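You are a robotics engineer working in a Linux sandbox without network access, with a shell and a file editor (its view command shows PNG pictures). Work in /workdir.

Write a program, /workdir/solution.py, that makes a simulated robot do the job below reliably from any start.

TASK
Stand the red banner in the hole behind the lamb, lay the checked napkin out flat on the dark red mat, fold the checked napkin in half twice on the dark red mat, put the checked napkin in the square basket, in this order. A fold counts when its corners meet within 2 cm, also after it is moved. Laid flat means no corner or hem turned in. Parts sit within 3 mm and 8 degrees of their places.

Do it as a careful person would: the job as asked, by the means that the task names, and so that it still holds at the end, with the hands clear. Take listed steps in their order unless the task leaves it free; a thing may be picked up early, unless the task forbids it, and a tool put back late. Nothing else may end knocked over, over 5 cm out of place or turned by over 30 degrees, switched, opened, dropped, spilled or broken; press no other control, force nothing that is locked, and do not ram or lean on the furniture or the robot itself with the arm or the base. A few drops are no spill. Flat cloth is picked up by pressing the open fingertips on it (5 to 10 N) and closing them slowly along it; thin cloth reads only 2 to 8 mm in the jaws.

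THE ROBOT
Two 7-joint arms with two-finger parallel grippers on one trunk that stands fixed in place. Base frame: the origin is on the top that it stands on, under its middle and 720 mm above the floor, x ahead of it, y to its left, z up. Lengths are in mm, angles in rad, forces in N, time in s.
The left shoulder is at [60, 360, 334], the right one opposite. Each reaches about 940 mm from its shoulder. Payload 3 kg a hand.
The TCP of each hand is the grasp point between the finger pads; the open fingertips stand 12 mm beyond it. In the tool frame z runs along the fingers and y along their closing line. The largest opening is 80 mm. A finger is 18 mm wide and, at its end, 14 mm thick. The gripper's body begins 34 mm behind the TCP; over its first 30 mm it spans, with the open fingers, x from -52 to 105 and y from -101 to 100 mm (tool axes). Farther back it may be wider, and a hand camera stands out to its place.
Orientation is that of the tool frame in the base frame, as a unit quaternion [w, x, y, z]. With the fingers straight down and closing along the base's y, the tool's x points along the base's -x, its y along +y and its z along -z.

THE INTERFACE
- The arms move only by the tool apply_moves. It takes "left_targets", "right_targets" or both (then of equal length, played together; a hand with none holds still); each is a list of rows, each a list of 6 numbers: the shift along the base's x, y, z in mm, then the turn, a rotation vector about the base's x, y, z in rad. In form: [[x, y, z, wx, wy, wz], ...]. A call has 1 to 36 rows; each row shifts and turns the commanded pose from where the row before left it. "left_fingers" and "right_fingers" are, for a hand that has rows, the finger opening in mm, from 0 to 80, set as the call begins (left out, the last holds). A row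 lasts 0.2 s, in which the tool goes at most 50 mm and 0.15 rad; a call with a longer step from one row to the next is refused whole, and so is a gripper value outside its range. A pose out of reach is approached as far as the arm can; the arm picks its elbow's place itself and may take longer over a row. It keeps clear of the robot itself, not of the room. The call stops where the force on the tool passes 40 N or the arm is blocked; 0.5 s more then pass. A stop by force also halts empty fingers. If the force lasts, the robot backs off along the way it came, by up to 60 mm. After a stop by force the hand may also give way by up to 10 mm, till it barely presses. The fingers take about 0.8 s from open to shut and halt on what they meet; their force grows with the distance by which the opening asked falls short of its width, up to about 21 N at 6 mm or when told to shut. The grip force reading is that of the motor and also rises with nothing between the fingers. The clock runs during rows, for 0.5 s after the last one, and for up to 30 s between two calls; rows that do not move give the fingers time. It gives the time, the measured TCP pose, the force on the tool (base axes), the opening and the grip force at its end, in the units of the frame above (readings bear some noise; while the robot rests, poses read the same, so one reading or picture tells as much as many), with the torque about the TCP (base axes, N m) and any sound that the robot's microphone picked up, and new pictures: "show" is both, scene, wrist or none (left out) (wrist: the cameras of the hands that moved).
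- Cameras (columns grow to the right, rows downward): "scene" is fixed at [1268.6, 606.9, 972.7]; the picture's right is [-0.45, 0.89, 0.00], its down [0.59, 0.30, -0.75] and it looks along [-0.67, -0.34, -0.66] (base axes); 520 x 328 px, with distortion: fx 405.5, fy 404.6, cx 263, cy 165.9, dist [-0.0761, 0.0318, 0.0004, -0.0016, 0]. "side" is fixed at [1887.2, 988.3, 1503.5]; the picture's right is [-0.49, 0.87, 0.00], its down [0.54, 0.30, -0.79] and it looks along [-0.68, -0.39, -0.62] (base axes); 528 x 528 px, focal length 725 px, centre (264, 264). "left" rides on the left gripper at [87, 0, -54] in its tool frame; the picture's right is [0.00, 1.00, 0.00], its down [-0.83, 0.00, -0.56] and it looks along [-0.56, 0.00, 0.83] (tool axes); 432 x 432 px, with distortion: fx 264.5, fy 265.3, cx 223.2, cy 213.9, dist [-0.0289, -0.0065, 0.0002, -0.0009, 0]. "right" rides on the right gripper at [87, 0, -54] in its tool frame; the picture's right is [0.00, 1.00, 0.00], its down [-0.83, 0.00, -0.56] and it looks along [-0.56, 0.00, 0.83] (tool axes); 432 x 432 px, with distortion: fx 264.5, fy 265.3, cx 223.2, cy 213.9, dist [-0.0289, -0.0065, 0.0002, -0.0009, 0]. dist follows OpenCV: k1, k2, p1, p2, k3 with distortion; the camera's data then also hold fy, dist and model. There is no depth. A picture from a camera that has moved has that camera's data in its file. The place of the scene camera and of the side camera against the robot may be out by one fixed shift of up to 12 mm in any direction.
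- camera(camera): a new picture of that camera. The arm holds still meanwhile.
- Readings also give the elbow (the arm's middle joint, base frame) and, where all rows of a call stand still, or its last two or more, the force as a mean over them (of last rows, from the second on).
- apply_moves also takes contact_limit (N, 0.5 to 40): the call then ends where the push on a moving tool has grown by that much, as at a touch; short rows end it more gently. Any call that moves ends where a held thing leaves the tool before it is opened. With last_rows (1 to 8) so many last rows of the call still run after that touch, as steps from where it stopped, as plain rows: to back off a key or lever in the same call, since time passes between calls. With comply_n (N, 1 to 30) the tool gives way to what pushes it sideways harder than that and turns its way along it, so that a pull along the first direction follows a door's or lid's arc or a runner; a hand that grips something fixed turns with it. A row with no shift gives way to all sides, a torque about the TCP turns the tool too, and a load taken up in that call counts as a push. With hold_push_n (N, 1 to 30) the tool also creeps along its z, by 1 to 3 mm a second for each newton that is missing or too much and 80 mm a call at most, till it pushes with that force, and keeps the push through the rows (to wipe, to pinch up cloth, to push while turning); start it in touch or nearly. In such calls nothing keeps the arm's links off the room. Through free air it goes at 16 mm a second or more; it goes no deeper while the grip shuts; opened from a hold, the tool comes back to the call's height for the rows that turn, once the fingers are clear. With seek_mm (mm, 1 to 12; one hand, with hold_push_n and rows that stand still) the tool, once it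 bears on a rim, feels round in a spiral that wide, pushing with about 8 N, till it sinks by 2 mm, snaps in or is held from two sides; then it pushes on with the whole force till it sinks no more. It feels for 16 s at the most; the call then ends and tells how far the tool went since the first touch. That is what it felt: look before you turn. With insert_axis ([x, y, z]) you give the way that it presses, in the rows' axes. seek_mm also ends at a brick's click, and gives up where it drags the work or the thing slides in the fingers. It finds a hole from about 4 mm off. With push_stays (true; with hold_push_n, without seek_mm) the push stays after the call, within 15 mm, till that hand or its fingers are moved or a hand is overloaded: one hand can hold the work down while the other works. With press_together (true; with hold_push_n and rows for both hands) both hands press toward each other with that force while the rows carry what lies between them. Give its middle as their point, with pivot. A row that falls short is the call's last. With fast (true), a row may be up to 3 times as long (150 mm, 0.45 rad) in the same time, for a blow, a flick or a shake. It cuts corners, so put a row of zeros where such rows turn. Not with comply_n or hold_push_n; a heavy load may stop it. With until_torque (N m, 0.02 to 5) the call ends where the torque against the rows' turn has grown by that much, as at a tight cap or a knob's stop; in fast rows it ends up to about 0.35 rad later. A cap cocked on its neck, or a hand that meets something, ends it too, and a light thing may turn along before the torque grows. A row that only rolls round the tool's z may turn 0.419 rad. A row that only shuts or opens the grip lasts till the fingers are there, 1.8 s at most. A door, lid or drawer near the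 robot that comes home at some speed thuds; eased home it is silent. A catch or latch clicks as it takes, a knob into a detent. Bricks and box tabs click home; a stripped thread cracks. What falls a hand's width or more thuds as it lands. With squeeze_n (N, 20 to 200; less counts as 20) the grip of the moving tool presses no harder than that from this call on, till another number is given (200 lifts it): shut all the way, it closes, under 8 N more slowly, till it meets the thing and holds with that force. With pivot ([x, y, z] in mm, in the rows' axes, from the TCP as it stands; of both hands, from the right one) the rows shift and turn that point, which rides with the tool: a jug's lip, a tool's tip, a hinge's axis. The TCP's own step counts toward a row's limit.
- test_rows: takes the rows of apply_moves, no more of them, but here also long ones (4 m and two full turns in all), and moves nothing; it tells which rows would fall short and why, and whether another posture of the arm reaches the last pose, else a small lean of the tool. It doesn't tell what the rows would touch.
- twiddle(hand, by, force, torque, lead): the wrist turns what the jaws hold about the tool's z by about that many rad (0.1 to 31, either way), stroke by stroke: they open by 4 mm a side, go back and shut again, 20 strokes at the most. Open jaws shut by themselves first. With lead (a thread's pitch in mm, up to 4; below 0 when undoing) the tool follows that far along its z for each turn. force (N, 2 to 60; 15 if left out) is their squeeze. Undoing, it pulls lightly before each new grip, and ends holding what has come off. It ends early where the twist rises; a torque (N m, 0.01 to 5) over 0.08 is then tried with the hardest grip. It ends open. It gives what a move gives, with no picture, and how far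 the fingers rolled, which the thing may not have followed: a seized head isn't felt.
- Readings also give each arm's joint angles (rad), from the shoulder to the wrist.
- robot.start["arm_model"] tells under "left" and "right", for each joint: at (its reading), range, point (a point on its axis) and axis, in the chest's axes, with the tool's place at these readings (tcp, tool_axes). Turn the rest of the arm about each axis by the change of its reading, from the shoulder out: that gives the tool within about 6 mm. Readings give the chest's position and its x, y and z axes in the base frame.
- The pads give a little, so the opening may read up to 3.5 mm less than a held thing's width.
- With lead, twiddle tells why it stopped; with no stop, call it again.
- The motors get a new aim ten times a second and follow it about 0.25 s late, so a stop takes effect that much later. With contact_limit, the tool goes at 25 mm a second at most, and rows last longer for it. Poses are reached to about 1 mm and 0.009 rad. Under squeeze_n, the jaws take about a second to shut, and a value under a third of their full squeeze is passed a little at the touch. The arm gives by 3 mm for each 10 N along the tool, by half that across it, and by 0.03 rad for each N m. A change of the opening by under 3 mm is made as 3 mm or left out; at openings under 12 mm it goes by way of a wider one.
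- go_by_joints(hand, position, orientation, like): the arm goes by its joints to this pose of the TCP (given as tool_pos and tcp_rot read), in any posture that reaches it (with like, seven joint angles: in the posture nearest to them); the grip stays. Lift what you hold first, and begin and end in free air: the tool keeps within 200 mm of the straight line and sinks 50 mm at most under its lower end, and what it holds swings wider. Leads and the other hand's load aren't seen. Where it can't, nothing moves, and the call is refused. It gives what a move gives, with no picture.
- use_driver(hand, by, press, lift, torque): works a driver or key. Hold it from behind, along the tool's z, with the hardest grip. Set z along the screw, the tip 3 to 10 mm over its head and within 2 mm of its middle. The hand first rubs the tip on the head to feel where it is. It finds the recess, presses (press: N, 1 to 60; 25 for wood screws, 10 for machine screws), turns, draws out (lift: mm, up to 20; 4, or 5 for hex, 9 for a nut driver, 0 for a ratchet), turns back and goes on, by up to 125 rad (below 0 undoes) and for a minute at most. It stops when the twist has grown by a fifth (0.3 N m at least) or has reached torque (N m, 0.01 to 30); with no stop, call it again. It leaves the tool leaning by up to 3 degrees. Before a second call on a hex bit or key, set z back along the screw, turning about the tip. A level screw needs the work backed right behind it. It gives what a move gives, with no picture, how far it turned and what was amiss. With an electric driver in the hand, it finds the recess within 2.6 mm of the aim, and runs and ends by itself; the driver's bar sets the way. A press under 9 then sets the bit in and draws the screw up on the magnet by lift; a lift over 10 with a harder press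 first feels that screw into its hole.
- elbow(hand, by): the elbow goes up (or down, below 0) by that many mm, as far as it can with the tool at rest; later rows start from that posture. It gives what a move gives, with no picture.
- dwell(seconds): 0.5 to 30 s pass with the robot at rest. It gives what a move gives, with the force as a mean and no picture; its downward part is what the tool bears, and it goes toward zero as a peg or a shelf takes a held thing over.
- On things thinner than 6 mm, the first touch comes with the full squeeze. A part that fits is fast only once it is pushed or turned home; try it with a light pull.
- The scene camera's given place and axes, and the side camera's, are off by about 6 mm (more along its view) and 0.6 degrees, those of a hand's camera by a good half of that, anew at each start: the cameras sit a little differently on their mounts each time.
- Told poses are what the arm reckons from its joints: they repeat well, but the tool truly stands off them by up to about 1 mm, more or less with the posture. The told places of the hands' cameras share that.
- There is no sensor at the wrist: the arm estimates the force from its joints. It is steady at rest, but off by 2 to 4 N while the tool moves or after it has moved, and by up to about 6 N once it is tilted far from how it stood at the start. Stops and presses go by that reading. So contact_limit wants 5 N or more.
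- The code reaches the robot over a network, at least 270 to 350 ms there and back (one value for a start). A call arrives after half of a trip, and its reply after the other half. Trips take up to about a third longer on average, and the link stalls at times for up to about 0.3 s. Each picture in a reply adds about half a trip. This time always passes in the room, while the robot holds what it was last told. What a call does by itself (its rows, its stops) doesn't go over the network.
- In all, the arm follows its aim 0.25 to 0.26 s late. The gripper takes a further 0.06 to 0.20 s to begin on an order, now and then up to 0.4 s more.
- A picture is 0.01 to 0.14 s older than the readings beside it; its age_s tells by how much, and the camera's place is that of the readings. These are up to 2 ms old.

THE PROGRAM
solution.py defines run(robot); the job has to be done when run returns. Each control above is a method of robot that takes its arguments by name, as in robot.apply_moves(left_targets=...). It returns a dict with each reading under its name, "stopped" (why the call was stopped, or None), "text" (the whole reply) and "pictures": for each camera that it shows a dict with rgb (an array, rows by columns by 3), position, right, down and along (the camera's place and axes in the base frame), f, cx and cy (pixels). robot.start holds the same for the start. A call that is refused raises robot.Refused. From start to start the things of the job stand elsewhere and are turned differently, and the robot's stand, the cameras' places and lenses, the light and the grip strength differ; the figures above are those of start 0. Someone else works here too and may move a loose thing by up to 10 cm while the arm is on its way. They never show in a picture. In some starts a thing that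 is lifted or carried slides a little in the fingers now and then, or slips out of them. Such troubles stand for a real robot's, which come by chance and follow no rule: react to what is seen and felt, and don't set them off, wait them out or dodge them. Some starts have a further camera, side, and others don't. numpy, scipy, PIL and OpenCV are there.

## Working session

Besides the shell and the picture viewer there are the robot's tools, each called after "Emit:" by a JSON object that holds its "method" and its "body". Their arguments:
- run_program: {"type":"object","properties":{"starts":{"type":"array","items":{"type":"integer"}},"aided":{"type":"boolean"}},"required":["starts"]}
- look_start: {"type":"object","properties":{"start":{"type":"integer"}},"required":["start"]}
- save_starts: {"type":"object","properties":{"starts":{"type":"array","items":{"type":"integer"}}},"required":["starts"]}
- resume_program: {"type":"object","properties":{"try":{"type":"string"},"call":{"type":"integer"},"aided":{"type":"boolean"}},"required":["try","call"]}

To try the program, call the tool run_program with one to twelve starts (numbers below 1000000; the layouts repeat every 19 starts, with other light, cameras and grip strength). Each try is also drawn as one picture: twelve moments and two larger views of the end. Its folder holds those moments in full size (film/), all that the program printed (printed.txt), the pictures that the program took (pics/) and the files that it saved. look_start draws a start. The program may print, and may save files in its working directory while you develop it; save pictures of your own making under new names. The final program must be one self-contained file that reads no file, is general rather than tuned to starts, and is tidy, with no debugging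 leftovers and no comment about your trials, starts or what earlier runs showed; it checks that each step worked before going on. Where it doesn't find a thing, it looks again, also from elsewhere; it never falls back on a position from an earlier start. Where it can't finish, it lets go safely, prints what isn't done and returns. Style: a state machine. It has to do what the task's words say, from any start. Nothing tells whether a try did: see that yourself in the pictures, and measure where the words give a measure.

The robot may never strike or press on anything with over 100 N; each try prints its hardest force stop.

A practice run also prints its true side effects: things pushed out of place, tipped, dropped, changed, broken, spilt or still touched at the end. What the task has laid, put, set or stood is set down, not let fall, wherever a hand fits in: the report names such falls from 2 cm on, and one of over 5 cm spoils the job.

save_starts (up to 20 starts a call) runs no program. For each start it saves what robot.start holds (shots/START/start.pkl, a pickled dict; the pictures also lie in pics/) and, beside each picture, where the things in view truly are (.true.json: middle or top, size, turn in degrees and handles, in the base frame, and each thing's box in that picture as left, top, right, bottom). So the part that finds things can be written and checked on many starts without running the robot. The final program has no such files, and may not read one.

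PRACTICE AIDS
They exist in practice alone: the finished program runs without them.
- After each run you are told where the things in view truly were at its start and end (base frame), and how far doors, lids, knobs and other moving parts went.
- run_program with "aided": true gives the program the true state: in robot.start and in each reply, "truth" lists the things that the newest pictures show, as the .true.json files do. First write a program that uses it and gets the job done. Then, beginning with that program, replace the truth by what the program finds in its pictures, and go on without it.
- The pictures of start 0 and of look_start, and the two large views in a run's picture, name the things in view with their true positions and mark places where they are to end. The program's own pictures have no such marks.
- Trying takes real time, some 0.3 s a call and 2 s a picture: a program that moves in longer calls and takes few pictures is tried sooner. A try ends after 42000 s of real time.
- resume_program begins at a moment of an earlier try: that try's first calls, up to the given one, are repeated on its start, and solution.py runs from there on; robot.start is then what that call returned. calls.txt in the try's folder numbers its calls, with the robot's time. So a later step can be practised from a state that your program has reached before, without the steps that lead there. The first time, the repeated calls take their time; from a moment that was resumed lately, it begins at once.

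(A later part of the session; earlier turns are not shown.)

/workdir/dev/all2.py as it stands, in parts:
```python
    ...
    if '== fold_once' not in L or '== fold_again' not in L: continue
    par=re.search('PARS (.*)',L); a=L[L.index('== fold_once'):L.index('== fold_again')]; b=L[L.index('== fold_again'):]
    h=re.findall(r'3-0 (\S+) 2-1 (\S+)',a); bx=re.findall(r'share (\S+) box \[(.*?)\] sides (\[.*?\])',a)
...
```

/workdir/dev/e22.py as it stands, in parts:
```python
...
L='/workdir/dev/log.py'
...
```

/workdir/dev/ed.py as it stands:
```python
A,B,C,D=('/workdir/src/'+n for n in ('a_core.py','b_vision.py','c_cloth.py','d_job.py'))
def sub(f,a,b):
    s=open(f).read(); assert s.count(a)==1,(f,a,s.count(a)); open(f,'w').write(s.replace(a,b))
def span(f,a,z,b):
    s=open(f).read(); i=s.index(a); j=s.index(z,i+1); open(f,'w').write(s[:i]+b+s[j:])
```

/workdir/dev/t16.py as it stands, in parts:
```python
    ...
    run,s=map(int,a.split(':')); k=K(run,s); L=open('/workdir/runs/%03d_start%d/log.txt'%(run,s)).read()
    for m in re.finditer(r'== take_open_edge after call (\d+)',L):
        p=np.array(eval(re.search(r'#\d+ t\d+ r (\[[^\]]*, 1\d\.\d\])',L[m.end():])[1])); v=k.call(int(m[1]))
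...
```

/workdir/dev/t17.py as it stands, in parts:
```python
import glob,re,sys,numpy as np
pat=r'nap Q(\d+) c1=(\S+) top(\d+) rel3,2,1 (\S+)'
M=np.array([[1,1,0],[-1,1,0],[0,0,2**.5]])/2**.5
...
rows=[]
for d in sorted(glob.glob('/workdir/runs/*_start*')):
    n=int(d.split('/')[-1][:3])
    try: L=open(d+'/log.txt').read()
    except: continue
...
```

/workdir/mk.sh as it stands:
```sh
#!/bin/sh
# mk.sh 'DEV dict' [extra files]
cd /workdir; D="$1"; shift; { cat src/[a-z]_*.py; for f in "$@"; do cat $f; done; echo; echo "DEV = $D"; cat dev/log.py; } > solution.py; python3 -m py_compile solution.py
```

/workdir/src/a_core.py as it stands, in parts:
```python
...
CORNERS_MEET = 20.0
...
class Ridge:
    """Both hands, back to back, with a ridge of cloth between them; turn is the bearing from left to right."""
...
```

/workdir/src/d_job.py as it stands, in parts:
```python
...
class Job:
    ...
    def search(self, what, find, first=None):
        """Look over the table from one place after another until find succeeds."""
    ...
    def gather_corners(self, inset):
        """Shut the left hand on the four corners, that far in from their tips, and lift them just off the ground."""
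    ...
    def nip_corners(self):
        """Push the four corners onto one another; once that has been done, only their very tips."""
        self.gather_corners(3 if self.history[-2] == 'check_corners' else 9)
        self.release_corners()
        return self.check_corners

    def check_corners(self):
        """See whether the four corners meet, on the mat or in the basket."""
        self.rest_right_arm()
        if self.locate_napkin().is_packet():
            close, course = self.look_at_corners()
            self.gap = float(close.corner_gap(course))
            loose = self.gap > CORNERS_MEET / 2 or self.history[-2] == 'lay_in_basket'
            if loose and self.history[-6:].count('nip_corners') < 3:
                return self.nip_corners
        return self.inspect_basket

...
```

Emit:
{"method": "run_program", "body": {"starts": [350,351,352,353,354,355,356,357,358,359,360,361], "aided": true}}

```text
start 350: the program ran to its end; ended at 645 s after 226 calls; force stops 0; side effects: napkin basket was pushed out of place; picture: runs/178_start350/film.png
truly, at the start (base frame, mm): plaster lamb middle [288.0, 199.0, 40.0], turned 172.0 degrees; easter banner middle [464.0, 207.0, 73.0], turned -57.0 degrees; checked napkin middle [599.0, 322.0, 11.0], its own corners [[504.0, 440.0, 1.0], [507.0, 224.0, 1.0], [690.0, 192.0, 1.0], [683.0, 427.0, 1.0]], 48% lying open; dark red mat top [413.0, -155.0, 4.0], turned -89.0 degrees; square basket top [361.0, 413.0, 5.0], turned -90.0 degrees; square basket middle [361.0, 413.0, 15.0], turned -90.0 degrees; dark red mat middle [413.0, -155.0, 2.0], turned -89.0 degrees; white egg middle [546.0, 742.0, 71.0], turned 0.0 degrees; banner block middle [449.0, 230.0, 12.0], turned -57.0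 degrees; white egg middle [494.0, 794.0, 71.0], turned 0.0 degrees; dye bowl middle [290.0, 750.0, 80.0], turned 0.0 degrees; boiled egg tray middle [520.0, 820.0, 50.0], turned 90.0 degrees; white egg middle [546.0, 846.0, 71.0], turned 0.0 degrees
truly, at the end (base frame, mm): plaster lamb middle [288.0, 199.0, 40.0], turned 173.0 degrees; easter banner middle [356.0, 181.0, 71.0], turned -29.0 degrees; checked napkin middle [573.0, 24.0, 14.0], its own corners [[481.0, 38.0, 10.0], [468.0, 19.0, 16.0], [467.0, 35.0, 11.0], [479.0, 26.0, 10.0]], 27% lying open; dark red mat top [413.0, -155.0, 4.0], turned -89.0 degrees; square basket top [600.0, 26.0, 9.0], turned -134.0 degrees; square basket middle [600.0, 26.0, 19.0], turned -134.0 degrees; banner block middle [450.0, 230.0, 12.0], turned -58.0 degrees; dark red mat middle [413.0, -155.0, 2.0], turned -89.0 degrees; small t-shirt middle [369.0, -584.0, 52.0], its own corners (two of the hem, then the upper outer ends) [[479.0, -559.0, 55.0], [476.0, -634.0, 49.0], [397.0, -651.0, 51.0], [400.0, -521.0, 52.0]], the middle of its top edge [480.0, -582.0, 51.0], 29% lying open; folded t-shirt middle [376.0, -582.0, 31.0], turned -89.0 degrees; folded t-shirt middle [387.0, -589.0, 10.0], turned -91.0 degrees
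{cures:[22,-6,16],first_:22} seek plan [0.48] fetc [0.75] spre [1.00] fold [0.52/6,9] fold Ur [0.27/29(-11,-11,0)(-20,-20,0)(-14,-25,4)] nip_ [0.26/16 g12] nip_ [0.27/12 g7] brin L/12z9 N22/14z7 N9/13z8 N3/13z7 N3/15z8 N9/13z6 N3/13z7 N3/13z6 N9/16z7 N3/24z11 N3/24z7 lay_ t=645 real 1056

start 351: the program ran to its end; ended at 621 s after 216 calls; force stops 0; side effects: napkin basket was pushed out of place; picture: runs/178_start351/film.png
truly, at the start (base frame, mm): plaster lamb middle [278.0, 445.0, 40.0], turned 171.0 degrees; easter banner middle [438.0, 410.0, 73.0], turned -93.0 degrees; checked napkin middle [599.0, 522.0, 11.0], its own corners [[504.0, 640.0, 1.0], [507.0, 424.0, 1.0], [690.0, 392.0, 1.0], [683.0, 627.0, 1.0]], 48% lying open; dark red mat top [394.0, 48.0, 4.0], turned -92.0 degrees; square basket top [361.0, 613.0, 5.0], turned -90.0 degrees; banner block middle [439.0, 437.0, 12.0], turned -93.0 degrees; square basket middle [361.0, 613.0, 15.0], turned -90.0 degrees; dark red mat middle [394.0, 48.0, 2.0], turned -92.0 degrees
truly, at the end (base frame, mm): plaster lamb middle [278.0, 445.0, 40.0], turned 171.0 degrees; easter banner middle [348.0, 447.0, 71.0], turned 19.0 degrees; checked napkin middle [563.0, 66.0, 17.0], its own corners [[468.0, 66.0, 22.0], [469.0, 58.0, 14.0], [474.0, 58.0, 13.0], [477.0, 58.0, 10.0]], 24% lying open; dark red mat top [394.0, 48.0, 4.0], turned -92.0 degrees; square basket top [596.0, 70.0, 9.0], turned -133.0 degrees; square basket middle [596.0, 70.0, 19.0], turned -133.0 degrees; dark red mat middle [394.0, 48.0, 2.0], turned -92.0 degrees; small t-shirt middle [369.0, -384.0, 52.0], its own corners (two of the hem, then the upper outer ends) [[479.0, -359.0, 55.0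], [476.0, -435.0, 49.0], [397.0, -451.0, 51.0], [400.0, -322.0, 52.0]], the middle of its top edge [480.0, -382.0, 50.0], 29% lying open; folded t-shirt middle [376.0, -382.0, 31.0], turned -89.0 degrees; folded t-shirt middle [387.0, -389.0, 10.0], turned -91.0 degrees; banner block middle [438.0, 436.0, 12.0], turned -93.0 degrees
{cures:[-6,16,22],first_:16} seek plan [0.48] fetc [0.74] spre [1.00] fold [0.53/4,9] fold Ul [0.27/24(-7,-8,0)(-14,-20,2)(-10,-18,4)] nip_ [0.26/12 g4] brin Ur L/11z3 N16/9z7 N9/9z8 N3/11z9 N3/12z10 N9/13z8 N3/13z9 N3/14z10 N9/14z10 N3/13z10 N3/17z13 lay_ t=620 real 1084

start 352: the program ran to its end; ended at 614 s after 208 calls; force stops 1, the hardest at 40 N; side effects: napkin basket was pushed out of place; picture: runs/178_start352/film.png
truly, at the start (base frame, mm): plaster lamb middle [241.0, 214.0, 40.0], turned 162.0 degrees; easter banner middle [447.0, 212.0, 73.0], turned -98.0 degrees; checked napkin middle [599.0, 322.0, 11.0], its own corners [[504.0, 440.0, 1.0], [507.0, 224.0, 1.0], [690.0, 192.0, 1.0], [683.0, 427.0, 1.0]], 48% lying open; dark red mat top [405.0, -152.0, 4.0], turned -91.0 degrees; square basket top [361.0, 413.0, 5.0], turned -90.0 degrees; white egg middle [546.0, 742.0, 71.0], turned 0.0 degrees; square basket middle [361.0, 413.0, 15.0], turned -90.0 degrees; banner block middle [451.0, 239.0, 12.0], turned -98.0 degrees; white egg middle [494.0, 794.0, 71.0], turned 0.0 degrees; dark red mat middle [405.0, -152.0, 2.0], turned -91.0 degrees; dye bowl middle [290.0, 750.0, 80.0], turned 0.0 degrees; boiled egg tray middle [520.0, 820.0, 50.0], turned 90.0 degrees; white egg middle [546.0, 846.0, 71.0], turned 0.0 degrees
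truly, at the end (base frame, mm): plaster lamb middle [241.0, 214.0, 40.0], turned 162.0 degrees; easter banner middle [303.0, 181.0, 71.0], turned -44.0 degrees; checked napkin middle [576.0, 20.0, 16.0], its own corners [[479.0, 40.0, 11.0], [474.0, 29.0, 13.0], [479.0, 14.0, 12.0], [482.0, 12.0, 10.0]], 26% lying open; dark red mat top [405.0, -152.0, 4.0], turned -91.0 degrees; square basket top [608.0, 22.0, 9.0], turned -135.0 degrees; square basket middle [608.0, 22.0, 19.0], turned -135.0 degrees; banner block middle [449.0, 238.0, 12.0], turned -98.0 degrees; small t-shirt middle [369.0, -584.0, 52.0], its own corners (two of the hem, then the upper outer ends) [[479.0, -559.0, 55.0], [476.0, -634.0, 49.0], [397.0, -651.0, 51.0], [400.0, -521.0, 52.0]], the middle of its top edge [480.0, -582.0, 51.0], 29% lying open; dark red mat middle [405.0, -152.0, 2.0], turned -91.0 degrees; folded t-shirt middle [376.0, -582.0, 31.0], turned -89.0 degrees; folded t-shirt middle [387.0, -589.0, 10.0], turned -91.0 degrees
{cures:[16,22,-6],first_:-6} seek plan [0.48] fetc [0.75] spre [1.00] fold [0.52/5,9] fold Ur [0.27/26(-8,-9,0)(-16,-18,1)(-11,-23,4)] nip_ [0.25/12 g8] brin L/23z10 P6/25z6 N9/17z11 N3/20z12 N3/18z14 N16/19z19 N22/21z25 P6/25z11 N9/26z6 N3/26z5 N3/28z4 lay_ t=614 real 1054

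start 353: the program ran to its end; ended at 677 s after 238 calls; force stops 1, the hardest at 40 N; side effects: napkin basket was pushed out of place; picture: runs/178_start353/film.png
truly, at the start (base frame, mm): plaster lamb middle [214.0, 226.0, 40.0], turned 154.0 degrees; easter banner middle [355.0, 222.0, 73.0], turned -94.0 degrees; checked napkin middle [599.0, 322.0, 11.0], its own corners [[504.0, 440.0, 1.0], [507.0, 224.0, 1.0], [690.0, 192.0, 1.0], [683.0, 427.0, 1.0]], 48% lying open; dark red mat top [414.0, -150.0, 4.0], turned -90.0 degrees; square basket top [361.0, 413.0, 5.0], turned -90.0 degrees; square basket middle [361.0, 413.0, 15.0], turned -90.0 degrees; white egg middle [546.0, 742.0, 71.0], turned 0.0 degrees; dark red mat middle [414.0, -150.0, 2.0], turned -90.0 degrees; white egg middle [494.0, 794.0, 71.0], turned 0.0 degrees; dye bowl middle [290.0, 750.0, 80.0], turned 0.0 degrees; banner block middle [357.0, 249.0, 12.0], turned -94.0 degrees; boiled egg tray middle [520.0, 820.0, 50.0], turned 90.0 degrees
truly, at the end (base frame, mm): plaster lamb middle [214.0, 226.0, 40.0], turned 154.0 degrees; easter banner middle [274.0, 187.0, 71.0], turned -44.0 degrees; checked napkin middle [582.0, 22.0, 18.0], its own corners [[496.0, 22.0, 13.0], [483.0, 19.0, 18.0], [494.0, 21.0, 12.0], [495.0, 20.0, 10.0]], 25% lying open; dark red mat top [414.0, -150.0, 4.0], turned -90.0 degrees; square basket top [597.0, 29.0, 9.0], turned -132.0 degrees; square basket middle [597.0, 29.0, 19.0], turned -132.0 degrees; small t-shirt middle [369.0, -584.0, 52.0], its own corners (two of the hem, then the upper outer ends) [[479.0, -559.0, 55.0], [476.0, -634.0, 49.0], [397.0, -651.0, 51.0], [400.0, -521.0, 52.0]], the middle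 of its top edge [480.0, -582.0, 51.0], 29% lying open; dark red mat middle [414.0, -150.0, 2.0], turned -90.0 degrees; folded t-shirt middle [376.0, -582.0, 31.0], turned -89.0 degrees; folded t-shirt middle [387.0, -589.0, 10.0], turned -91.0 degrees; banner block middle [357.0, 249.0, 12.0], turned -94.0 degrees
bring_basket: stopped in row 21 (left hand): the held thing left the tool
{cures:[22,-6,16],first_:22} seek plan Ul [0.48] fetc [0.76] spre [0.98] smoo [1.00] fold [0.52/7,9] fold Ur [0.28/19(-4,-8,0)(-11,-16,2)(-6,-16,3)] nip_ [0.26/5 g3] brin [0.26/5 g3] brin L/6z6 N22/14z8 N9/16z11 N3/15z11 N3/14z11 N9/14z11 N3/15z10 N3/13z10 N9/15z11 N3/14z9 N3/14z9 lay_ t=677 real 1009

start 354: the program ran to its end; ended at 610 s after 212 calls; force stops 0; side effects: napkin basket was pushed out of place; picture: runs/178_start354/film.png
truly, at the start (base frame, mm): plaster lamb middle [257.0, 237.0, 40.0], turned 166.0 degrees; easter banner middle [459.0, 201.0, 73.0], turned -88.0 degrees; checked napkin middle [599.0, 322.0, 11.0], its own corners [[504.0, 440.0, 1.0], [507.0, 224.0, 1.0], [690.0, 192.0, 1.0], [683.0, 427.0, 1.0]], 48% lying open; dark red mat top [417.0, -155.0, 4.0], turned -90.0 degrees; square basket top [361.0, 413.0, 5.0], turned -90.0 degrees; square basket middle [361.0, 413.0, 15.0], turned -90.0 degrees; banner block middle [457.0, 228.0, 12.0], turned -87.0 degrees; dark red mat middle [417.0, -155.0, 2.0], turned -90.0 degrees; white egg middle [546.0, 742.0, 71.0], turned 0.0 degrees; white egg middle [494.0, 794.0, 71.0], turned 0.0 degrees; dye bowl middle [290.0, 750.0, 80.0], turned 0.0 degrees; boiled egg tray middle [520.0, 820.0, 50.0], turned 90.0 degrees; white egg middle [546.0, 846.0, 71.0], turned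 0.0 degrees
truly, at the end (base frame, mm): plaster lamb middle [257.0, 238.0, 40.0], turned 166.0 degrees; easter banner middle [324.0, 213.0, 71.0], turned -31.0 degrees; checked napkin middle [578.0, 16.0, 19.0], its own corners [[497.0, 26.0, 10.0], [479.0, 24.0, 17.0], [483.0, 29.0, 11.0], [513.0, 32.0, 10.0]], 23% lying open; dark red mat top [417.0, -155.0, 4.0], turned -90.0 degrees; square basket top [604.0, 24.0, 9.0], turned -135.0 degrees; square basket middle [604.0, 24.0, 19.0], turned -135.0 degrees; dark red mat middle [417.0, -155.0, 2.0], turned -90.0 degrees; banner block middle [456.0, 228.0, 12.0], turned -87.0 degrees; small t-shirt middle [369.0, -584.0, 52.0], its own corners (two of the hem, then the upper outer ends) [[479.0, -559.0, 55.0], [476.0, -634.0, 49.0], [397.0, -651.0, 51.0], [400.0, -521.0, 52.0]], the middle of its top edge [480.0, -582.0, 51.0], 29% lying open; folded t-shirt middle [376.0, -582.0, 31.0], turned -89.0 degrees; folded t-shirt middle [387.0, -589.0, 10.0], turned -91.0 degrees
{cures:[-6,16,22],first_:16} seek plan [0.48] fetc [0.74] spre [1.00] fold [0.53/7,10] fold Ur [0.27/25(-6,-11,0)(-16,-18,0)(-10,-23,3)] nip_ [0.26/10 g7] brin L/12z10 N16/14z9 N9/19z13 P6/22z4 N3/34z13 N16/37z12 N3/38z9 N3/36z11 N9/38z12 N3/38z11 N3/36z8 lay_ t=609 real 1037

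start 355: the program ran to its end; ended at 621 s after 218 calls; force stops 0; side effects: napkin basket was pushed out of place; picture: runs/178_start355/film.png
truly, at the start (base frame, mm): plaster lamb middle [285.0, 226.0, 40.0], turned -171.0 degrees; easter banner middle [445.0, 206.0, 73.0], turned -69.0 degrees; checked napkin middle [599.0, 322.0, 11.0], its own corners [[504.0, 440.0, 1.0], [507.0, 224.0, 1.0], [690.0, 192.0, 1.0], [683.0, 427.0, 1.0]], 48% lying open; dark red mat top [447.0, -157.0, 4.0], turned -90.0 degrees; square basket top [361.0, 413.0, 5.0], turned -90.0 degrees; dark red mat middle [447.0, -157.0, 2.0], turned -90.0 degrees; square basket middle [361.0, 413.0, 15.0], turned -90.0 degrees; banner block middle [435.0, 232.0, 12.0], turned -69.0 degrees; white egg middle [546.0, 742.0, 71.0], turned 0.0 degrees; white egg middle [494.0, 794.0, 71.0], turned 0.0 degrees
truly, at the end (base frame, mm): plaster lamb middle [285.0, 227.0, 40.0], turned -171.0 degrees; easter banner middle [353.0, 222.0, 71.0], turned -28.0 degrees; checked napkin middle [576.0, 25.0, 19.0], its own corners [[486.0, 25.0, 16.0], [481.0, 19.0, 17.0], [488.0, 22.0, 15.0], [489.0, 23.0, 10.0]], 24% lying open; dark red mat top [447.0, -157.0, 4.0], turned -90.0 degrees; square basket top [602.0, 26.0, 9.0], turned -134.0 degrees; square basket middle [602.0, 26.0, 19.0], turned -134.0 degrees; dark red mat middle [447.0, -157.0, 2.0], turned -90.0 degrees; small t-shirt middle [369.0, -584.0, 52.0], its own corners (two of the hem, then the upper outer ends) [[479.0, -559.0, 55.0], [476.0, -634.0, 49.0], [397.0, -651.0, 51.0], [400.0, -521.0, 52.0]], the middle of its top edge [480.0, -582.0, 51.0], 29% lying open; banner block middle [435.0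, 232.0, 12.0], turned -69.0 degrees; folded t-shirt middle [376.0, -582.0, 31.0], turned -89.0 degrees; folded t-shirt middle [387.0, -589.0, 10.0], turned -91.0 degrees
{cures:[16,22,-6],first_:-6} seek plan [0.48] fetc [0.75] spre [1.00] fold [0.52/9,11] fold [0.29/28(-8,-8,0)(-16,-23,2)(-8,-23,12)] nip_ [0.28/14 g13] nip_ [0.27/12 g9] brin Ur L/12z8 P6/15z4 N9/8z6 N3/7z5 N3/9z6 N9/9z6 N3/10z7 N3/10z7 N9/10z7 N3/12z8 N3/11z8 lay_ t=620 real 983

start 356: the program ran to its end; ended at 595 s after 201 calls; force stops 4, the hardest at 48 N; side effects: napkin basket was pushed out of place; picture: runs/178_start356/film.png
truly, at the start (base frame, mm): plaster lamb middle [251.0, 217.0, 40.0], turned -159.0 degrees; easter banner middle [406.0, 202.0, 73.0], turned -100.0 degrees; checked napkin middle [599.0, 322.0, 11.0], its own corners [[504.0, 440.0, 1.0], [507.0, 224.0, 1.0], [690.0, 192.0, 1.0], [683.0, 427.0, 1.0]], 48% lying open; dark red mat top [420.0, -154.0, 4.0], turned -91.0 degrees; square basket top [361.0, 413.0, 5.0], turned -90.0 degrees; square basket middle [361.0, 413.0, 15.0], turned -90.0 degrees; banner block middle [411.0, 229.0, 12.0], turned -100.0 degrees; dark red mat middle [420.0, -154.0, 2.0], turned -91.0 degrees; dye bowl middle [290.0, 750.0, 80.0], turned 0.0 degrees; white egg middle [546.0, 742.0, 71.0], turned 0.0 degrees; white egg middle [494.0, 794.0, 71.0], turned 0.0 degrees
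truly, at the end (base frame, mm): plaster lamb middle [251.0, 217.0, 40.0], turned -159.0 degrees; easter banner middle [316.0, 219.0, 71.0], turned -32.0 degrees; checked napkin middle [594.0, 30.0, 18.0], its own corners [[501.0, 23.0, 12.0], [495.0, 13.0, 10.0], [501.0, 15.0, 10.0], [505.0, 12.0, 10.0]], 25% lying open; dark red mat top [420.0, -154.0, 4.0], turned -91.0 degrees; square basket top [606.0, 33.0, 9.0], turned -140.0 degrees; square basket middle [606.0, 33.0, 19.0], turned -140.0 degrees; small t-shirt middle [369.0, -584.0, 52.0], its own corners (two of the hem, then the upper outer ends) [[479.0, -559.0, 55.0], [476.0, -634.0, 49.0], [397.0, -651.0, 51.0], [400.0, -521.0, 52.0]], the middle of its top edge [480.0, -582.0, 51.0], 29% lying open; dark red mat middle [420.0, -154.0, 2.0], turned -91.0 degrees; folded t-shirt middle [376.0, -582.0, 31.0], turned -89.0 degrees; folded t-shirt middle [387.0, -589.0, 10.0], turned -91.0 degrees; banner block middle [410.0, 229.0, 12.0], turned -99.0 degrees
{cures:[22,-6,16],first_:22} seek plan [0.48] fetc [0.74] spre [1.00] fold [0.52/7,8] fold [0.27/17(-6,-11,0)(-11,-13,2)(-5,-15,3)] nip_ [0.26/9 g5] brin Ur L/13z11 N22/7z13 N22/8z10 N3/10z10 N3/12z11 N9/9z13 P6/13z2 N3/13z2 N9/12z3 N3/13z3 N3/12z3 lay_ t=595 real 949

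start 357: the program ran to its end; ended at 708 s after 252 calls; force stops 0; side effects: napkin basket was pushed out of place; picture: runs/178_start357/film.png
truly, at the start (base frame, mm): plaster lamb middle [286.0, 211.0, 40.0], turned -159.0 degrees; easter banner middle [460.0, 209.0, 73.0], turned -105.0 degrees; checked napkin middle [599.0, 322.0, 11.0], its own corners [[504.0, 440.0, 1.0], [507.0, 224.0, 1.0], [690.0, 192.0, 1.0], [683.0, 427.0, 1.0]], 48% lying open; dark red mat top [432.0, -155.0, 4.0], turned -90.0 degrees; square basket top [361.0, 413.0, 5.0], turned -90.0 degrees; square basket middle [361.0, 413.0, 15.0], turned -90.0 degrees; banner block middle [467.0, 235.0, 12.0], turned -105.0 degrees; white egg middle [546.0, 742.0, 71.0], turned 0.0 degrees; dark red mat middle [432.0, -155.0, 2.0], turned -90.0 degrees; white egg middle [494.0, 794.0, 71.0], turned 0.0 degrees; dye bowl middle [290.0, 750.0, 80.0], turned 0.0 degrees; boiled egg tray middle [520.0, 820.0, 50.0], turned 90.0 degrees
truly, at the end (base frame, mm): plaster lamb middle [286.0, 211.0, 40.0], turned -159.0 degrees; easter banner middle [352.0, 216.0, 71.0], turned -25.0 degrees; checked napkin middle [589.0, 25.0, 19.0], its own corners [[499.0, 24.0, 10.0], [489.0, 20.0, 14.0], [497.0, 18.0, 14.0], [502.0, 20.0, 10.0]], 24% lying open; dark red mat top [432.0, -155.0, 4.0], turned -90.0 degrees; square basket top [609.0, 23.0, 9.0], turned -137.0 degrees; square basket middle [609.0, 23.0, 19.0], turned -137.0 degrees; banner block middle [467.0, 235.0, 12.0], turned -105.0 degrees; small t-shirt middle [369.0, -584.0, 52.0], its own corners (two of the hem, then the upper outer ends) [[479.0, -559.0, 55.0], [476.0, -634.0, 49.0], [397.0,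 -651.0, 51.0], [400.0, -521.0, 52.0]], the middle of its top edge [480.0, -582.0, 51.0], 29% lying open; dark red mat middle [432.0, -155.0, 2.0], turned -90.0 degrees; folded t-shirt middle [376.0, -582.0, 31.0], turned -89.0 degrees; folded t-shirt middle [387.0, -589.0, 10.0], turned -91.0 degrees
bring_basket: stopped in row 9 (left hand): the held thing left the tool
bring_basket: stopped in row 17 (left hand): the held thing left the tool
{cures:[-6,16,22],first_:16} seek plan [0.48] fetc [0.75] spre [0.95] smoo [1.00] fold [0.53/11,11] fold [0.28/26(-4,-9,0)(-15,-22,1)(-8,-22,10)] nip_ [0.27/14 g12] nip_ [0.27/13 g6] brin [0.27/13 g6] brin [0.27/13 g7] brin Ur L/16z9 N16/15z12 N9/16z13 P6/16z3 N3/13z2 N9/16z10 N3/14z5 N3/14z7 N9/14z6 N3/14z5 N3/14z5 lay_ t=708 real 1044

start 358: the program ran to its end; ended at 822 s after 283 calls; force stops 2, the hardest at 40 N; side effects: none; picture: runs/178_start358/film.png
truly, at the start (base frame, mm): plaster lamb middle [229.0, 228.0, 40.0], turned -163.0 degrees; easter banner middle [341.0, 224.0, 73.0], turned -95.0 degrees; checked napkin middle [599.0, 322.0, 11.0], its own corners [[504.0, 440.0, 1.0], [507.0, 224.0, 1.0], [690.0, 192.0, 1.0], [683.0, 427.0, 1.0]], 48% lying open; dark red mat top [404.0, -149.0, 4.0], turned -91.0 degrees; square basket top [361.0, 413.0, 5.0], turned -90.0 degrees; square basket middle [361.0, 413.0, 15.0], turned -90.0 degrees; dark red mat middle [404.0, -149.0, 2.0], turned -91.0 degrees; white egg middle [546.0, 742.0, 71.0], turned 0.0 degrees; banner block middle [343.0, 251.0, 12.0], turned -95.0 degrees; dye bowl middle [290.0, 750.0, 80.0], turned 0.0 degrees; white egg middle [494.0, 794.0, 71.0], turned 0.0 degrees
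truly, at the end (base frame, mm): plaster lamb middle [229.0, 228.0, 40.0], turned -163.0 degrees; easter banner middle [294.0, 226.0, 71.0], turned -36.0 degrees; checked napkin middle [335.0, 386.0, 14.0], its own corners [[274.0, 327.0, 6.0], [271.0, 305.0, 11.0], [271.0, 316.0, 6.0], [275.0, 342.0, 6.0]], 25% lying open; dark red mat top [404.0, -149.0, 4.0], turned -91.0 degrees; square basket top [360.0, 410.0, 5.0], turned -90.0 degrees; small t-shirt middle [369.0, -584.0, 52.0], its own corners (two of the hem, then the upper outer ends) [[479.0, -559.0, 55.0], [476.0, -634.0, 49.0], [397.0, -651.0, 51.0], [400.0, -521.0, 52.0]], the middle of its top edge [480.0, -582.0, 51.0], 29% lying open; folded t-shirt middle [376.0, -582.0, 31.0], turned -89.0 degrees; folded t-shirt middle [387.0, -589.0, 10.0], turned -91.0 degrees; banner block middle [342.0, 250.0, 12.0], turned -94.0 degrees; square basket middle [360.0, 410.0, 15.0], turned -90.0 degrees
lay_in_basket: the napkin's corners are not where they were
nip_corners: stopped in row 3 (left hand): the force on the tool passed its limit at 40 N (the readings are from after the stop)
nip_corners: stopped in row 3 (left hand): the force on the tool passed its limit at 40 N (the readings are from after the stop)
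The job is done.
{cures:[16,22,-6],first_:-6} seek plan Ul [0.48] fetc [0.74] spre [1.00] stro [1.00] fold [0.53/10,12] fold [0.29/27(-3,-7,0)(-14,-21,3)(-6,-23,13)] nip_ [0.28/15 g14] nip_ [0.28/10 g9] brin Ur L/16z5 P6/33z1 N9/26z3 N3/25z3 N3/26z3 N9/24z5 N3/23z7 N3/23z8 N9/25z8 N3/34z17 lay_ Ul [0.24/36 g6] nip_ [0.25/37 g10] nip_ [0.26/37 g9] [0.26/37] retu [0.25/38(15,-1,0)(-11,3,0)(-22,3,5)] t=822 real 1330

start 359: the program ran to its end; ended at 611 s after 212 calls; force stops 2, the hardest at 46 N; side effects: napkin basket was pushed out of place; picture: runs/178_start359/film.png
truly, at the start (base frame, mm): plaster lamb middle [267.0, 217.0, 40.0], turned -179.0 degrees; easter banner middle [392.0, 206.0, 73.0], turned -73.0 degrees; checked napkin middle [599.0, 322.0, 11.0], its own corners [[504.0, 440.0, 1.0], [507.0, 224.0, 1.0], [690.0, 192.0, 1.0], [683.0, 427.0, 1.0]], 48% lying open; dark red mat top [424.0, -152.0, 4.0], turned -92.0 degrees; square basket top [361.0, 413.0, 5.0], turned -90.0 degrees; square basket middle [361.0, 413.0, 15.0], turned -90.0 degrees; dark red mat middle [424.0, -152.0, 2.0], turned -92.0 degrees; white egg middle [546.0, 742.0, 71.0], turned 0.0 degrees; white egg middle [494.0, 794.0, 71.0], turned 0.0 degrees; banner block middle [383.0, 232.0, 12.0], turned -73.0 degrees; dye bowl middle [290.0, 750.0, 80.0], turned 0.0 degrees
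truly, at the end (base frame, mm): plaster lamb middle [267.0, 217.0, 40.0], turned -179.0 degrees; easter banner middle [336.0, 205.0, 71.0], turned -27.0 degrees; checked napkin middle [548.0, 37.0, 17.0], its own corners [[462.0, 42.0, 13.0], [453.0, 28.0, 41.0], [449.0, 34.0, 38.0], [460.0, 30.0, 26.0]], 24% lying open; dark red mat top [424.0, -152.0, 4.0], turned -92.0 degrees; square basket top [587.0, 37.0, 9.0], turned -129.0 degrees; square basket middle [587.0, 37.0, 19.0], turned -129.0 degrees; banner block middle [384.0, 231.0, 12.0], turned -73.0 degrees; small t-shirt middle [369.0, -584.0, 52.0], its own corners (two of the hem, then the upper outer ends) [[479.0, -559.0, 55.0], [476.0, -634.0, 49.0], [397.0, -651.0, 51.0], [400.0, -521.0, 52.0]], the middle of its top edge [480.0, -582.0, 51.0], 29% lying open; dark red mat middle [424.0, -152.0, 2.0], turned -92.0 degrees; folded t-shirt middle [376.0, -582.0, 31.0], turned -89.0 degrees; folded t-shirt middle [387.0, -589.0, 10.0], turned -91.0 degrees
{cures:[22,-6,16],first_:22} seek plan [0.48] fetc [0.72] spre [1.00] fold [0.52/5,9] fold [0.27/28(-11,-18,0)(-17,-18,0)(-14,-24,2)] nip_ [0.26/11 g10] nip_ [0.26/13 g8] brin Ur L/14z6 N22/22z29 N22/24z38 P6/16z14 N16/16z29 N22/20z32 P6/17z27 N16/20z31 N22/23z34 P6/23z30 N16/33z32 lay_ t=610 real 1089

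start 360: the program ran to its end; ended at 654 s after 224 calls; force stops 1, the hardest at 40 N; side effects: napkin basket was pushed out of place; picture: runs/178_start360/film.png
truly, at the start (base frame, mm): plaster lamb middle [271.0, 226.0, 40.0], turned 153.0 degrees; easter banner middle [408.0, 218.0, 73.0], turned -81.0 degrees; checked napkin middle [599.0, 322.0, 11.0], its own corners [[504.0, 440.0, 1.0], [507.0, 224.0, 1.0], [690.0, 192.0, 1.0], [683.0, 427.0, 1.0]], 48% lying open; dark red mat top [406.0, -148.0, 4.0], turned -91.0 degrees; square basket top [361.0, 413.0, 5.0], turned -90.0 degrees; square basket middle [361.0, 413.0, 15.0], turned -90.0 degrees; banner block middle [404.0, 245.0, 12.0], turned -81.0 degrees; dark red mat middle [406.0, -148.0, 2.0], turned -91.0 degrees; white egg middle [546.0, 742.0, 71.0], turned 0.0 degrees; white egg middle [494.0, 794.0, 71.0], turned 0.0 degrees; dye bowl middle [290.0, 750.0, 80.0], turned 0.0 degrees; boiled egg tray middle [520.0, 820.0, 50.0], turned 90.0 degrees
truly, at the end (base frame, mm): plaster lamb middle [270.0, 226.0, 40.0], turned 153.0 degrees; easter banner middle [333.0, 191.0, 71.0], turned -32.0 degrees; checked napkin middle [571.0, 31.0, 18.0], its own corners [[502.0, 2.0, 10.0], [478.0, 22.0, 37.0], [481.0, 13.0, 34.0], [482.0, 27.0, 10.0]], 24% lying open; dark red mat top [406.0, -148.0, 4.0], turned -91.0 degrees; square basket top [609.0, 27.0, 9.0], turned -136.0 degrees; square basket middle [609.0, 27.0, 19.0], turned -136.0 degrees; small t-shirt middle [369.0, -584.0, 52.0], its own corners (two of the hem, then the upper outer ends) [[479.0, -559.0, 55.0], [476.0, -634.0, 49.0], [397.0, -651.0, 51.0], [400.0, -521.0, 52.0]], the middle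 of its top edge [480.0, -582.0, 51.0], 29% lying open; dark red mat middle [406.0, -148.0, 2.0], turned -91.0 degrees; folded t-shirt middle [376.0, -582.0, 31.0], turned -89.0 degrees; banner block middle [404.0, 245.0, 12.0], turned -81.0 degrees; folded t-shirt middle [387.0, -589.0, 10.0], turned -91.0 degrees
{cures:[-6,16,22],first_:16} seek plan [0.48] fetc [0.74] spre [1.00] fold [0.52/5,8] fold Ur [0.27/25(-6,-9,0)(-13,-19,1)(-8,-23,3)] nip_ [0.27/9 g10] nip_ [0.26/5 g4] brin L/15z7 N16/13z12 N9/14z12 N3/14z13 P6/17z4 N9/17z11 N3/20z12 N3/20z3 N9/26z15 N16/27z17 N22/41z28 lay_ t=654 real 1118

start 361: the program ran to its end; ended at 608 s after 209 calls; force stops 0; side effects: napkin basket was pushed out of place; picture: runs/178_start361/film.png
truly, at the start (base frame, mm): plaster lamb middle [226.0, 230.0, 40.0], turned 152.0 degrees; easter banner middle [435.0, 214.0, 73.0], turned -84.0 degrees; checked napkin middle [599.0, 322.0, 11.0], its own corners [[504.0, 440.0, 1.0], [507.0, 224.0, 1.0], [690.0, 192.0, 1.0], [683.0, 427.0, 1.0]], 48% lying open; dark red mat top [447.0, -151.0, 4.0], turned -90.0 degrees; square basket top [361.0, 413.0, 5.0], turned -90.0 degrees; square basket middle [361.0, 413.0, 15.0], turned -90.0 degrees; white egg middle [546.0, 742.0, 71.0], turned 0.0 degrees; banner block middle [432.0, 241.0, 12.0], turned -84.0 degrees; white egg middle [494.0, 794.0, 71.0], turned 0.0 degrees; dark red mat middle [447.0, -151.0, 2.0], turned -90.0 degrees; dye bowl middle [290.0, 750.0, 80.0], turned 0.0 degrees; boiled egg tray middle [520.0, 820.0, 50.0], turned 90.0 degrees
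truly, at the end (base frame, mm): plaster lamb middle [226.0, 231.0, 40.0], turned 152.0 degrees; easter banner middle [287.0, 193.0, 71.0], turned -40.0 degrees; checked napkin middle [578.0, 37.0, 18.0], its own corners [[489.0, 24.0, 10.0], [483.0, 16.0, 14.0], [487.0, 19.0, 11.0], [489.0, 20.0, 10.0]], 24% lying open; dark red mat top [447.0, -151.0, 4.0], turned -90.0 degrees; square basket top [600.0, 29.0, 9.0], turned -135.0 degrees; square basket middle [600.0, 29.0, 19.0], turned -135.0 degrees; dark red mat middle [447.0, -151.0, 2.0], turned -90.0 degrees; small t-shirt middle [369.0, -584.0, 52.0], its own corners (two of the hem, then the upper outer ends) [[479.0, -559.0, 55.0], [476.0, -634.0, 49.0], [397.0, -651.0, 51.0], [400.0, -521.0, 52.0]], the middle of its top edge [480.0, -582.0, 51.0], 29% lying open; folded t-shirt middle [376.0, -582.0, 31.0], turned -89.0 degrees; banner block middle [431.0, 241.0, 12.0], turned -84.0 degrees; folded t-shirt middle [387.0, -589.0, 10.0], turned -91.0 degrees
{cures:[16,22,-6],first_:-6} seek plan [0.48] fetc [0.74] spre [1.00] fold [0.52/6,11] fold [0.29/29(-10,-7,0)(-21,-20,0)(-16,-19,2)] nip_ [0.27/14 g8] brin Ur L/14z10 P6/15z2 N9/12z5 N3/14z7 N3/14z7 N9/13z8 N3/13z7 N3/12z5 N9/10z5 N3/13z7 N3/11z5 lay_ t=608 real 970
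```

```bash
cd /workdir; cat > dev/e46.py <<'E'
from ed import *
sub(D,'''            loose = self.gap > CORNERS_MEET / 2 or self.history[-2] == 'lay_in_basket'
            if loose and self.history[-6:].count('nip_corners') < 3:''','''            if self.gap > CORNERS_MEET / 2 and self.history[-6:].count('nip_corners') < 3:''')
sub(D,"self.gather_corners(3 if","self.gather_corners(4 if")
E
cd dev; PYTHONPATH=. python3 e46.py; cd ..
cat > dev/tr.py <<'E'
# tr.py FIRST [LAST]: corner offsets before and after the transfer
import glob,re,sys,numpy as np,collections
np.set_printoptions(precision=1,suppress=True,linewidth=200)
pat=r'nap Q(\d+) c1=(\S+) top(\d+) rel3,2,1 (\S+)'
G=collections.defaultdict(list)
for d in sorted(glob.glob('/workdir/runs/*_start*')):
    n=int(d.split('/')[-1][:3])
    if n<int(sys.argv[1]) or n in(171,175): continue
    try: L=open(d+'/log.txt').read()
    except: continue
    i=L.find('== take_open_edge'); m=re.search(r'w2[678]\.\d j\S+ \n',L[i+L[i:].find('|'):][::1]) if i>0 else None
    if not m: continue
    j=i+L[i:].find('|'); b=re.findall(pat,L[:j]); a=re.findall(pat,L[j+m.end():])
    if not a or not b: continue
    P=re.search('PARS (.*)',L); f=lambda x:np.array(eval(x[3].replace(')(','),('))).ravel()
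    G[(n,P and P[1])].append((int(a[0][0]),int(a[0][2]),f(a[0]),f(b[-1]),int(b[-1][0])))
for k,v in G.items():
    print(k,'Q',sorted(x[0] for x in v),'mean %.1f before %.1f top %.0f'%tuple(np.mean([(x[0],x[4],x[1]) for x in v],0)),'\n    after',np.median([x[2] for x in v],0),'change',np.median([x[2]-x[3] for x in v],0))
E
python3 dev/tr.py 170; grep -h "MARK L" runs/178_*/log.txt | awk '{print $4,$8,$9}' | tr '\n' ' '
cat > dev/x65.py <<'E'

_lead = Ridge.lead
def lead(self, origin, facing, waypoints, step):
    if STATE[0] == 'take_open_edge' and len(waypoints) == 8:
        waypoints = [(75, 205), (82, 180), (82, 180), (82, 180), (82, 152), (42, 145), (2, 127), (-33, 94), (-58, 50), (-66, waypoints[-1][1])]; step = [12, 12, 12, 12, 6, 8, 8, 8, 8, 3]
    return _lead(self, origin, facing, waypoints, step=step)
Ridge.lead = lead
E
./mk.sh "{'stop':{'shake_out_napkin':1,'open_napkin':1,'spread_napkin':3,'lay_in_basket':3}}" dev/x65.py
```

```text
(170, None) Q [10, 13, 13, 13, 14, 16, 17, 17, 22, 34] mean 16.9 before 13.0 top 40 
    after [ -2.5  -8.   -4.   -7.   -4.5  -2.  -10.   -4.    0.5] change [ 0.  -1.5  0.5 -3.5  1.  -1.5 -8.   0.  -5. ]
(173, None) Q [10, 12, 13, 15, 16, 17] mean 13.8 before 12.7 top 36 
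    after [-3.5 -8.  -5.  -8.  -5.  -3.5 -7.5  1.   3.5] change [ 0.  -1.  -1.5 -3.5  0.   0.  -4.   4.5 -4.5]
(174, None) Q [11, 11, 11, 12, 13, 13, 19, 19, 23, 28] mean 16.0 before 11.3 top 40 
    after [  0.  -10.5  -4.5  -3.   -8.   -2.5  -6.   -5.5  -0.5] change [ 0.5 -2.  -0.5 -1.  -1.5  1.  -4.5  0.  -1. ]
(176, '{push:0}') Q [8, 9, 12, 12, 14, 16] mean 11.8 before 12.7 top 39 
    after [-2. -5. -3. -4. -7. -4. -7. -4.  1.] change [ 1.  -2.   0.5  0.  -1.   0.  -1.5  1.5 -3. ]
(176, '{push:10}') Q [12, 16, 22, 23, 24, 27] mean 20.7 before 12.8 top 40 
    after [ -1.5  -7.   -4.   -7.5 -11.   -3.  -13.  -10.5   4.5] change [ 2.5 -1.  -3.  -3.5 -3.5  0.5 -9.5 -2.   3. ]
(177, None) Q [11, 11, 11, 12, 13, 14, 15, 15, 16, 16, 18, 20] mean 14.3 before 11.2 top 41 
    after [-0.5 -8.  -3.5 -4.5 -6.5 -1.5 -8.5 -3.5 -0.5] change [ 3.  -2.   1.  -1.  -2.   2.5 -4.   1.   0.5]
(178, '{cures:[22,-6,16],first_:22}') Q [6, 11, 13, 14] mean 11.0 before 9.2 top 37 
    after [-1.5 -2.5 -1.  -3.5 -2.5  1.  -6.5 -4.5  3. ] change [-0.5 -0.5  0.  -0.5  0.   0.  -0.5 -1.  -4. ]
(178, '{cures:[-6,16,22],first_:16}') Q [11, 12, 14, 16] mean 13.2 before 9.8 top 40 
    after [ -2.   -7.5  -4.   -3.5 -10.   -4.5  -7.5  -6.   -1. ] change [ 0.5 -4.5 -1.  -2.  -4.  -1.5 -3.   0.5 -2.5]
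(178, '{cures:[16,22,-6],first_:-6}') Q [12, 14, 16, 22] mean 16.0 before 11.2 top 42 
    after [ -4.   -6.5  -2.5  -4.5 -10.5  -3.  -10.   -9.5  -3.5] change [ 1.  -4.  -0.5  0.5 -2.5 -0.5 -3.5 -0.5 -1. ]
Q11 (-2,-1,-1)(-6,6,3)(-9,2,7) g4.5 Q11 (-2,-4,-1)(-2,-9,-1)(-7,-8,-1) g6.2 Q22 (-13,-11,-9)(-16,-11,-9)(-19,-11,-7) g18.1 Q6 (-1,-4,-5)(-1,-4,-4)(-4,-3,-2) g7.8 Q12 (-7,-7,-4)(-11,-5,-3)(-8,-4,5) g6.3 Q12 (-1,-2,-1)(-3,-10,-5)(-8,-8,-5) g9.6 Q13 (9,2,0)(6,-1,5)(-1,-6,3) g10.5 Q16 (-2,-11,-8)(-5,-13,-8)(-7,-3,-1) g6.2 Q16 (-2,-11,-4)(-3,-16,-1)(-9,-13,-2) g12.5 Q14 (-4,-7,-1)(-8,-8,-1)(-11,-8,3) g11.5 Q14 (1,-8,-4)(-2,-11,-6)(-9,-11,-4) g10.8 Q14 (-6,-2,0)(-6,-1,4)(-11,4,9) g6.2 
```

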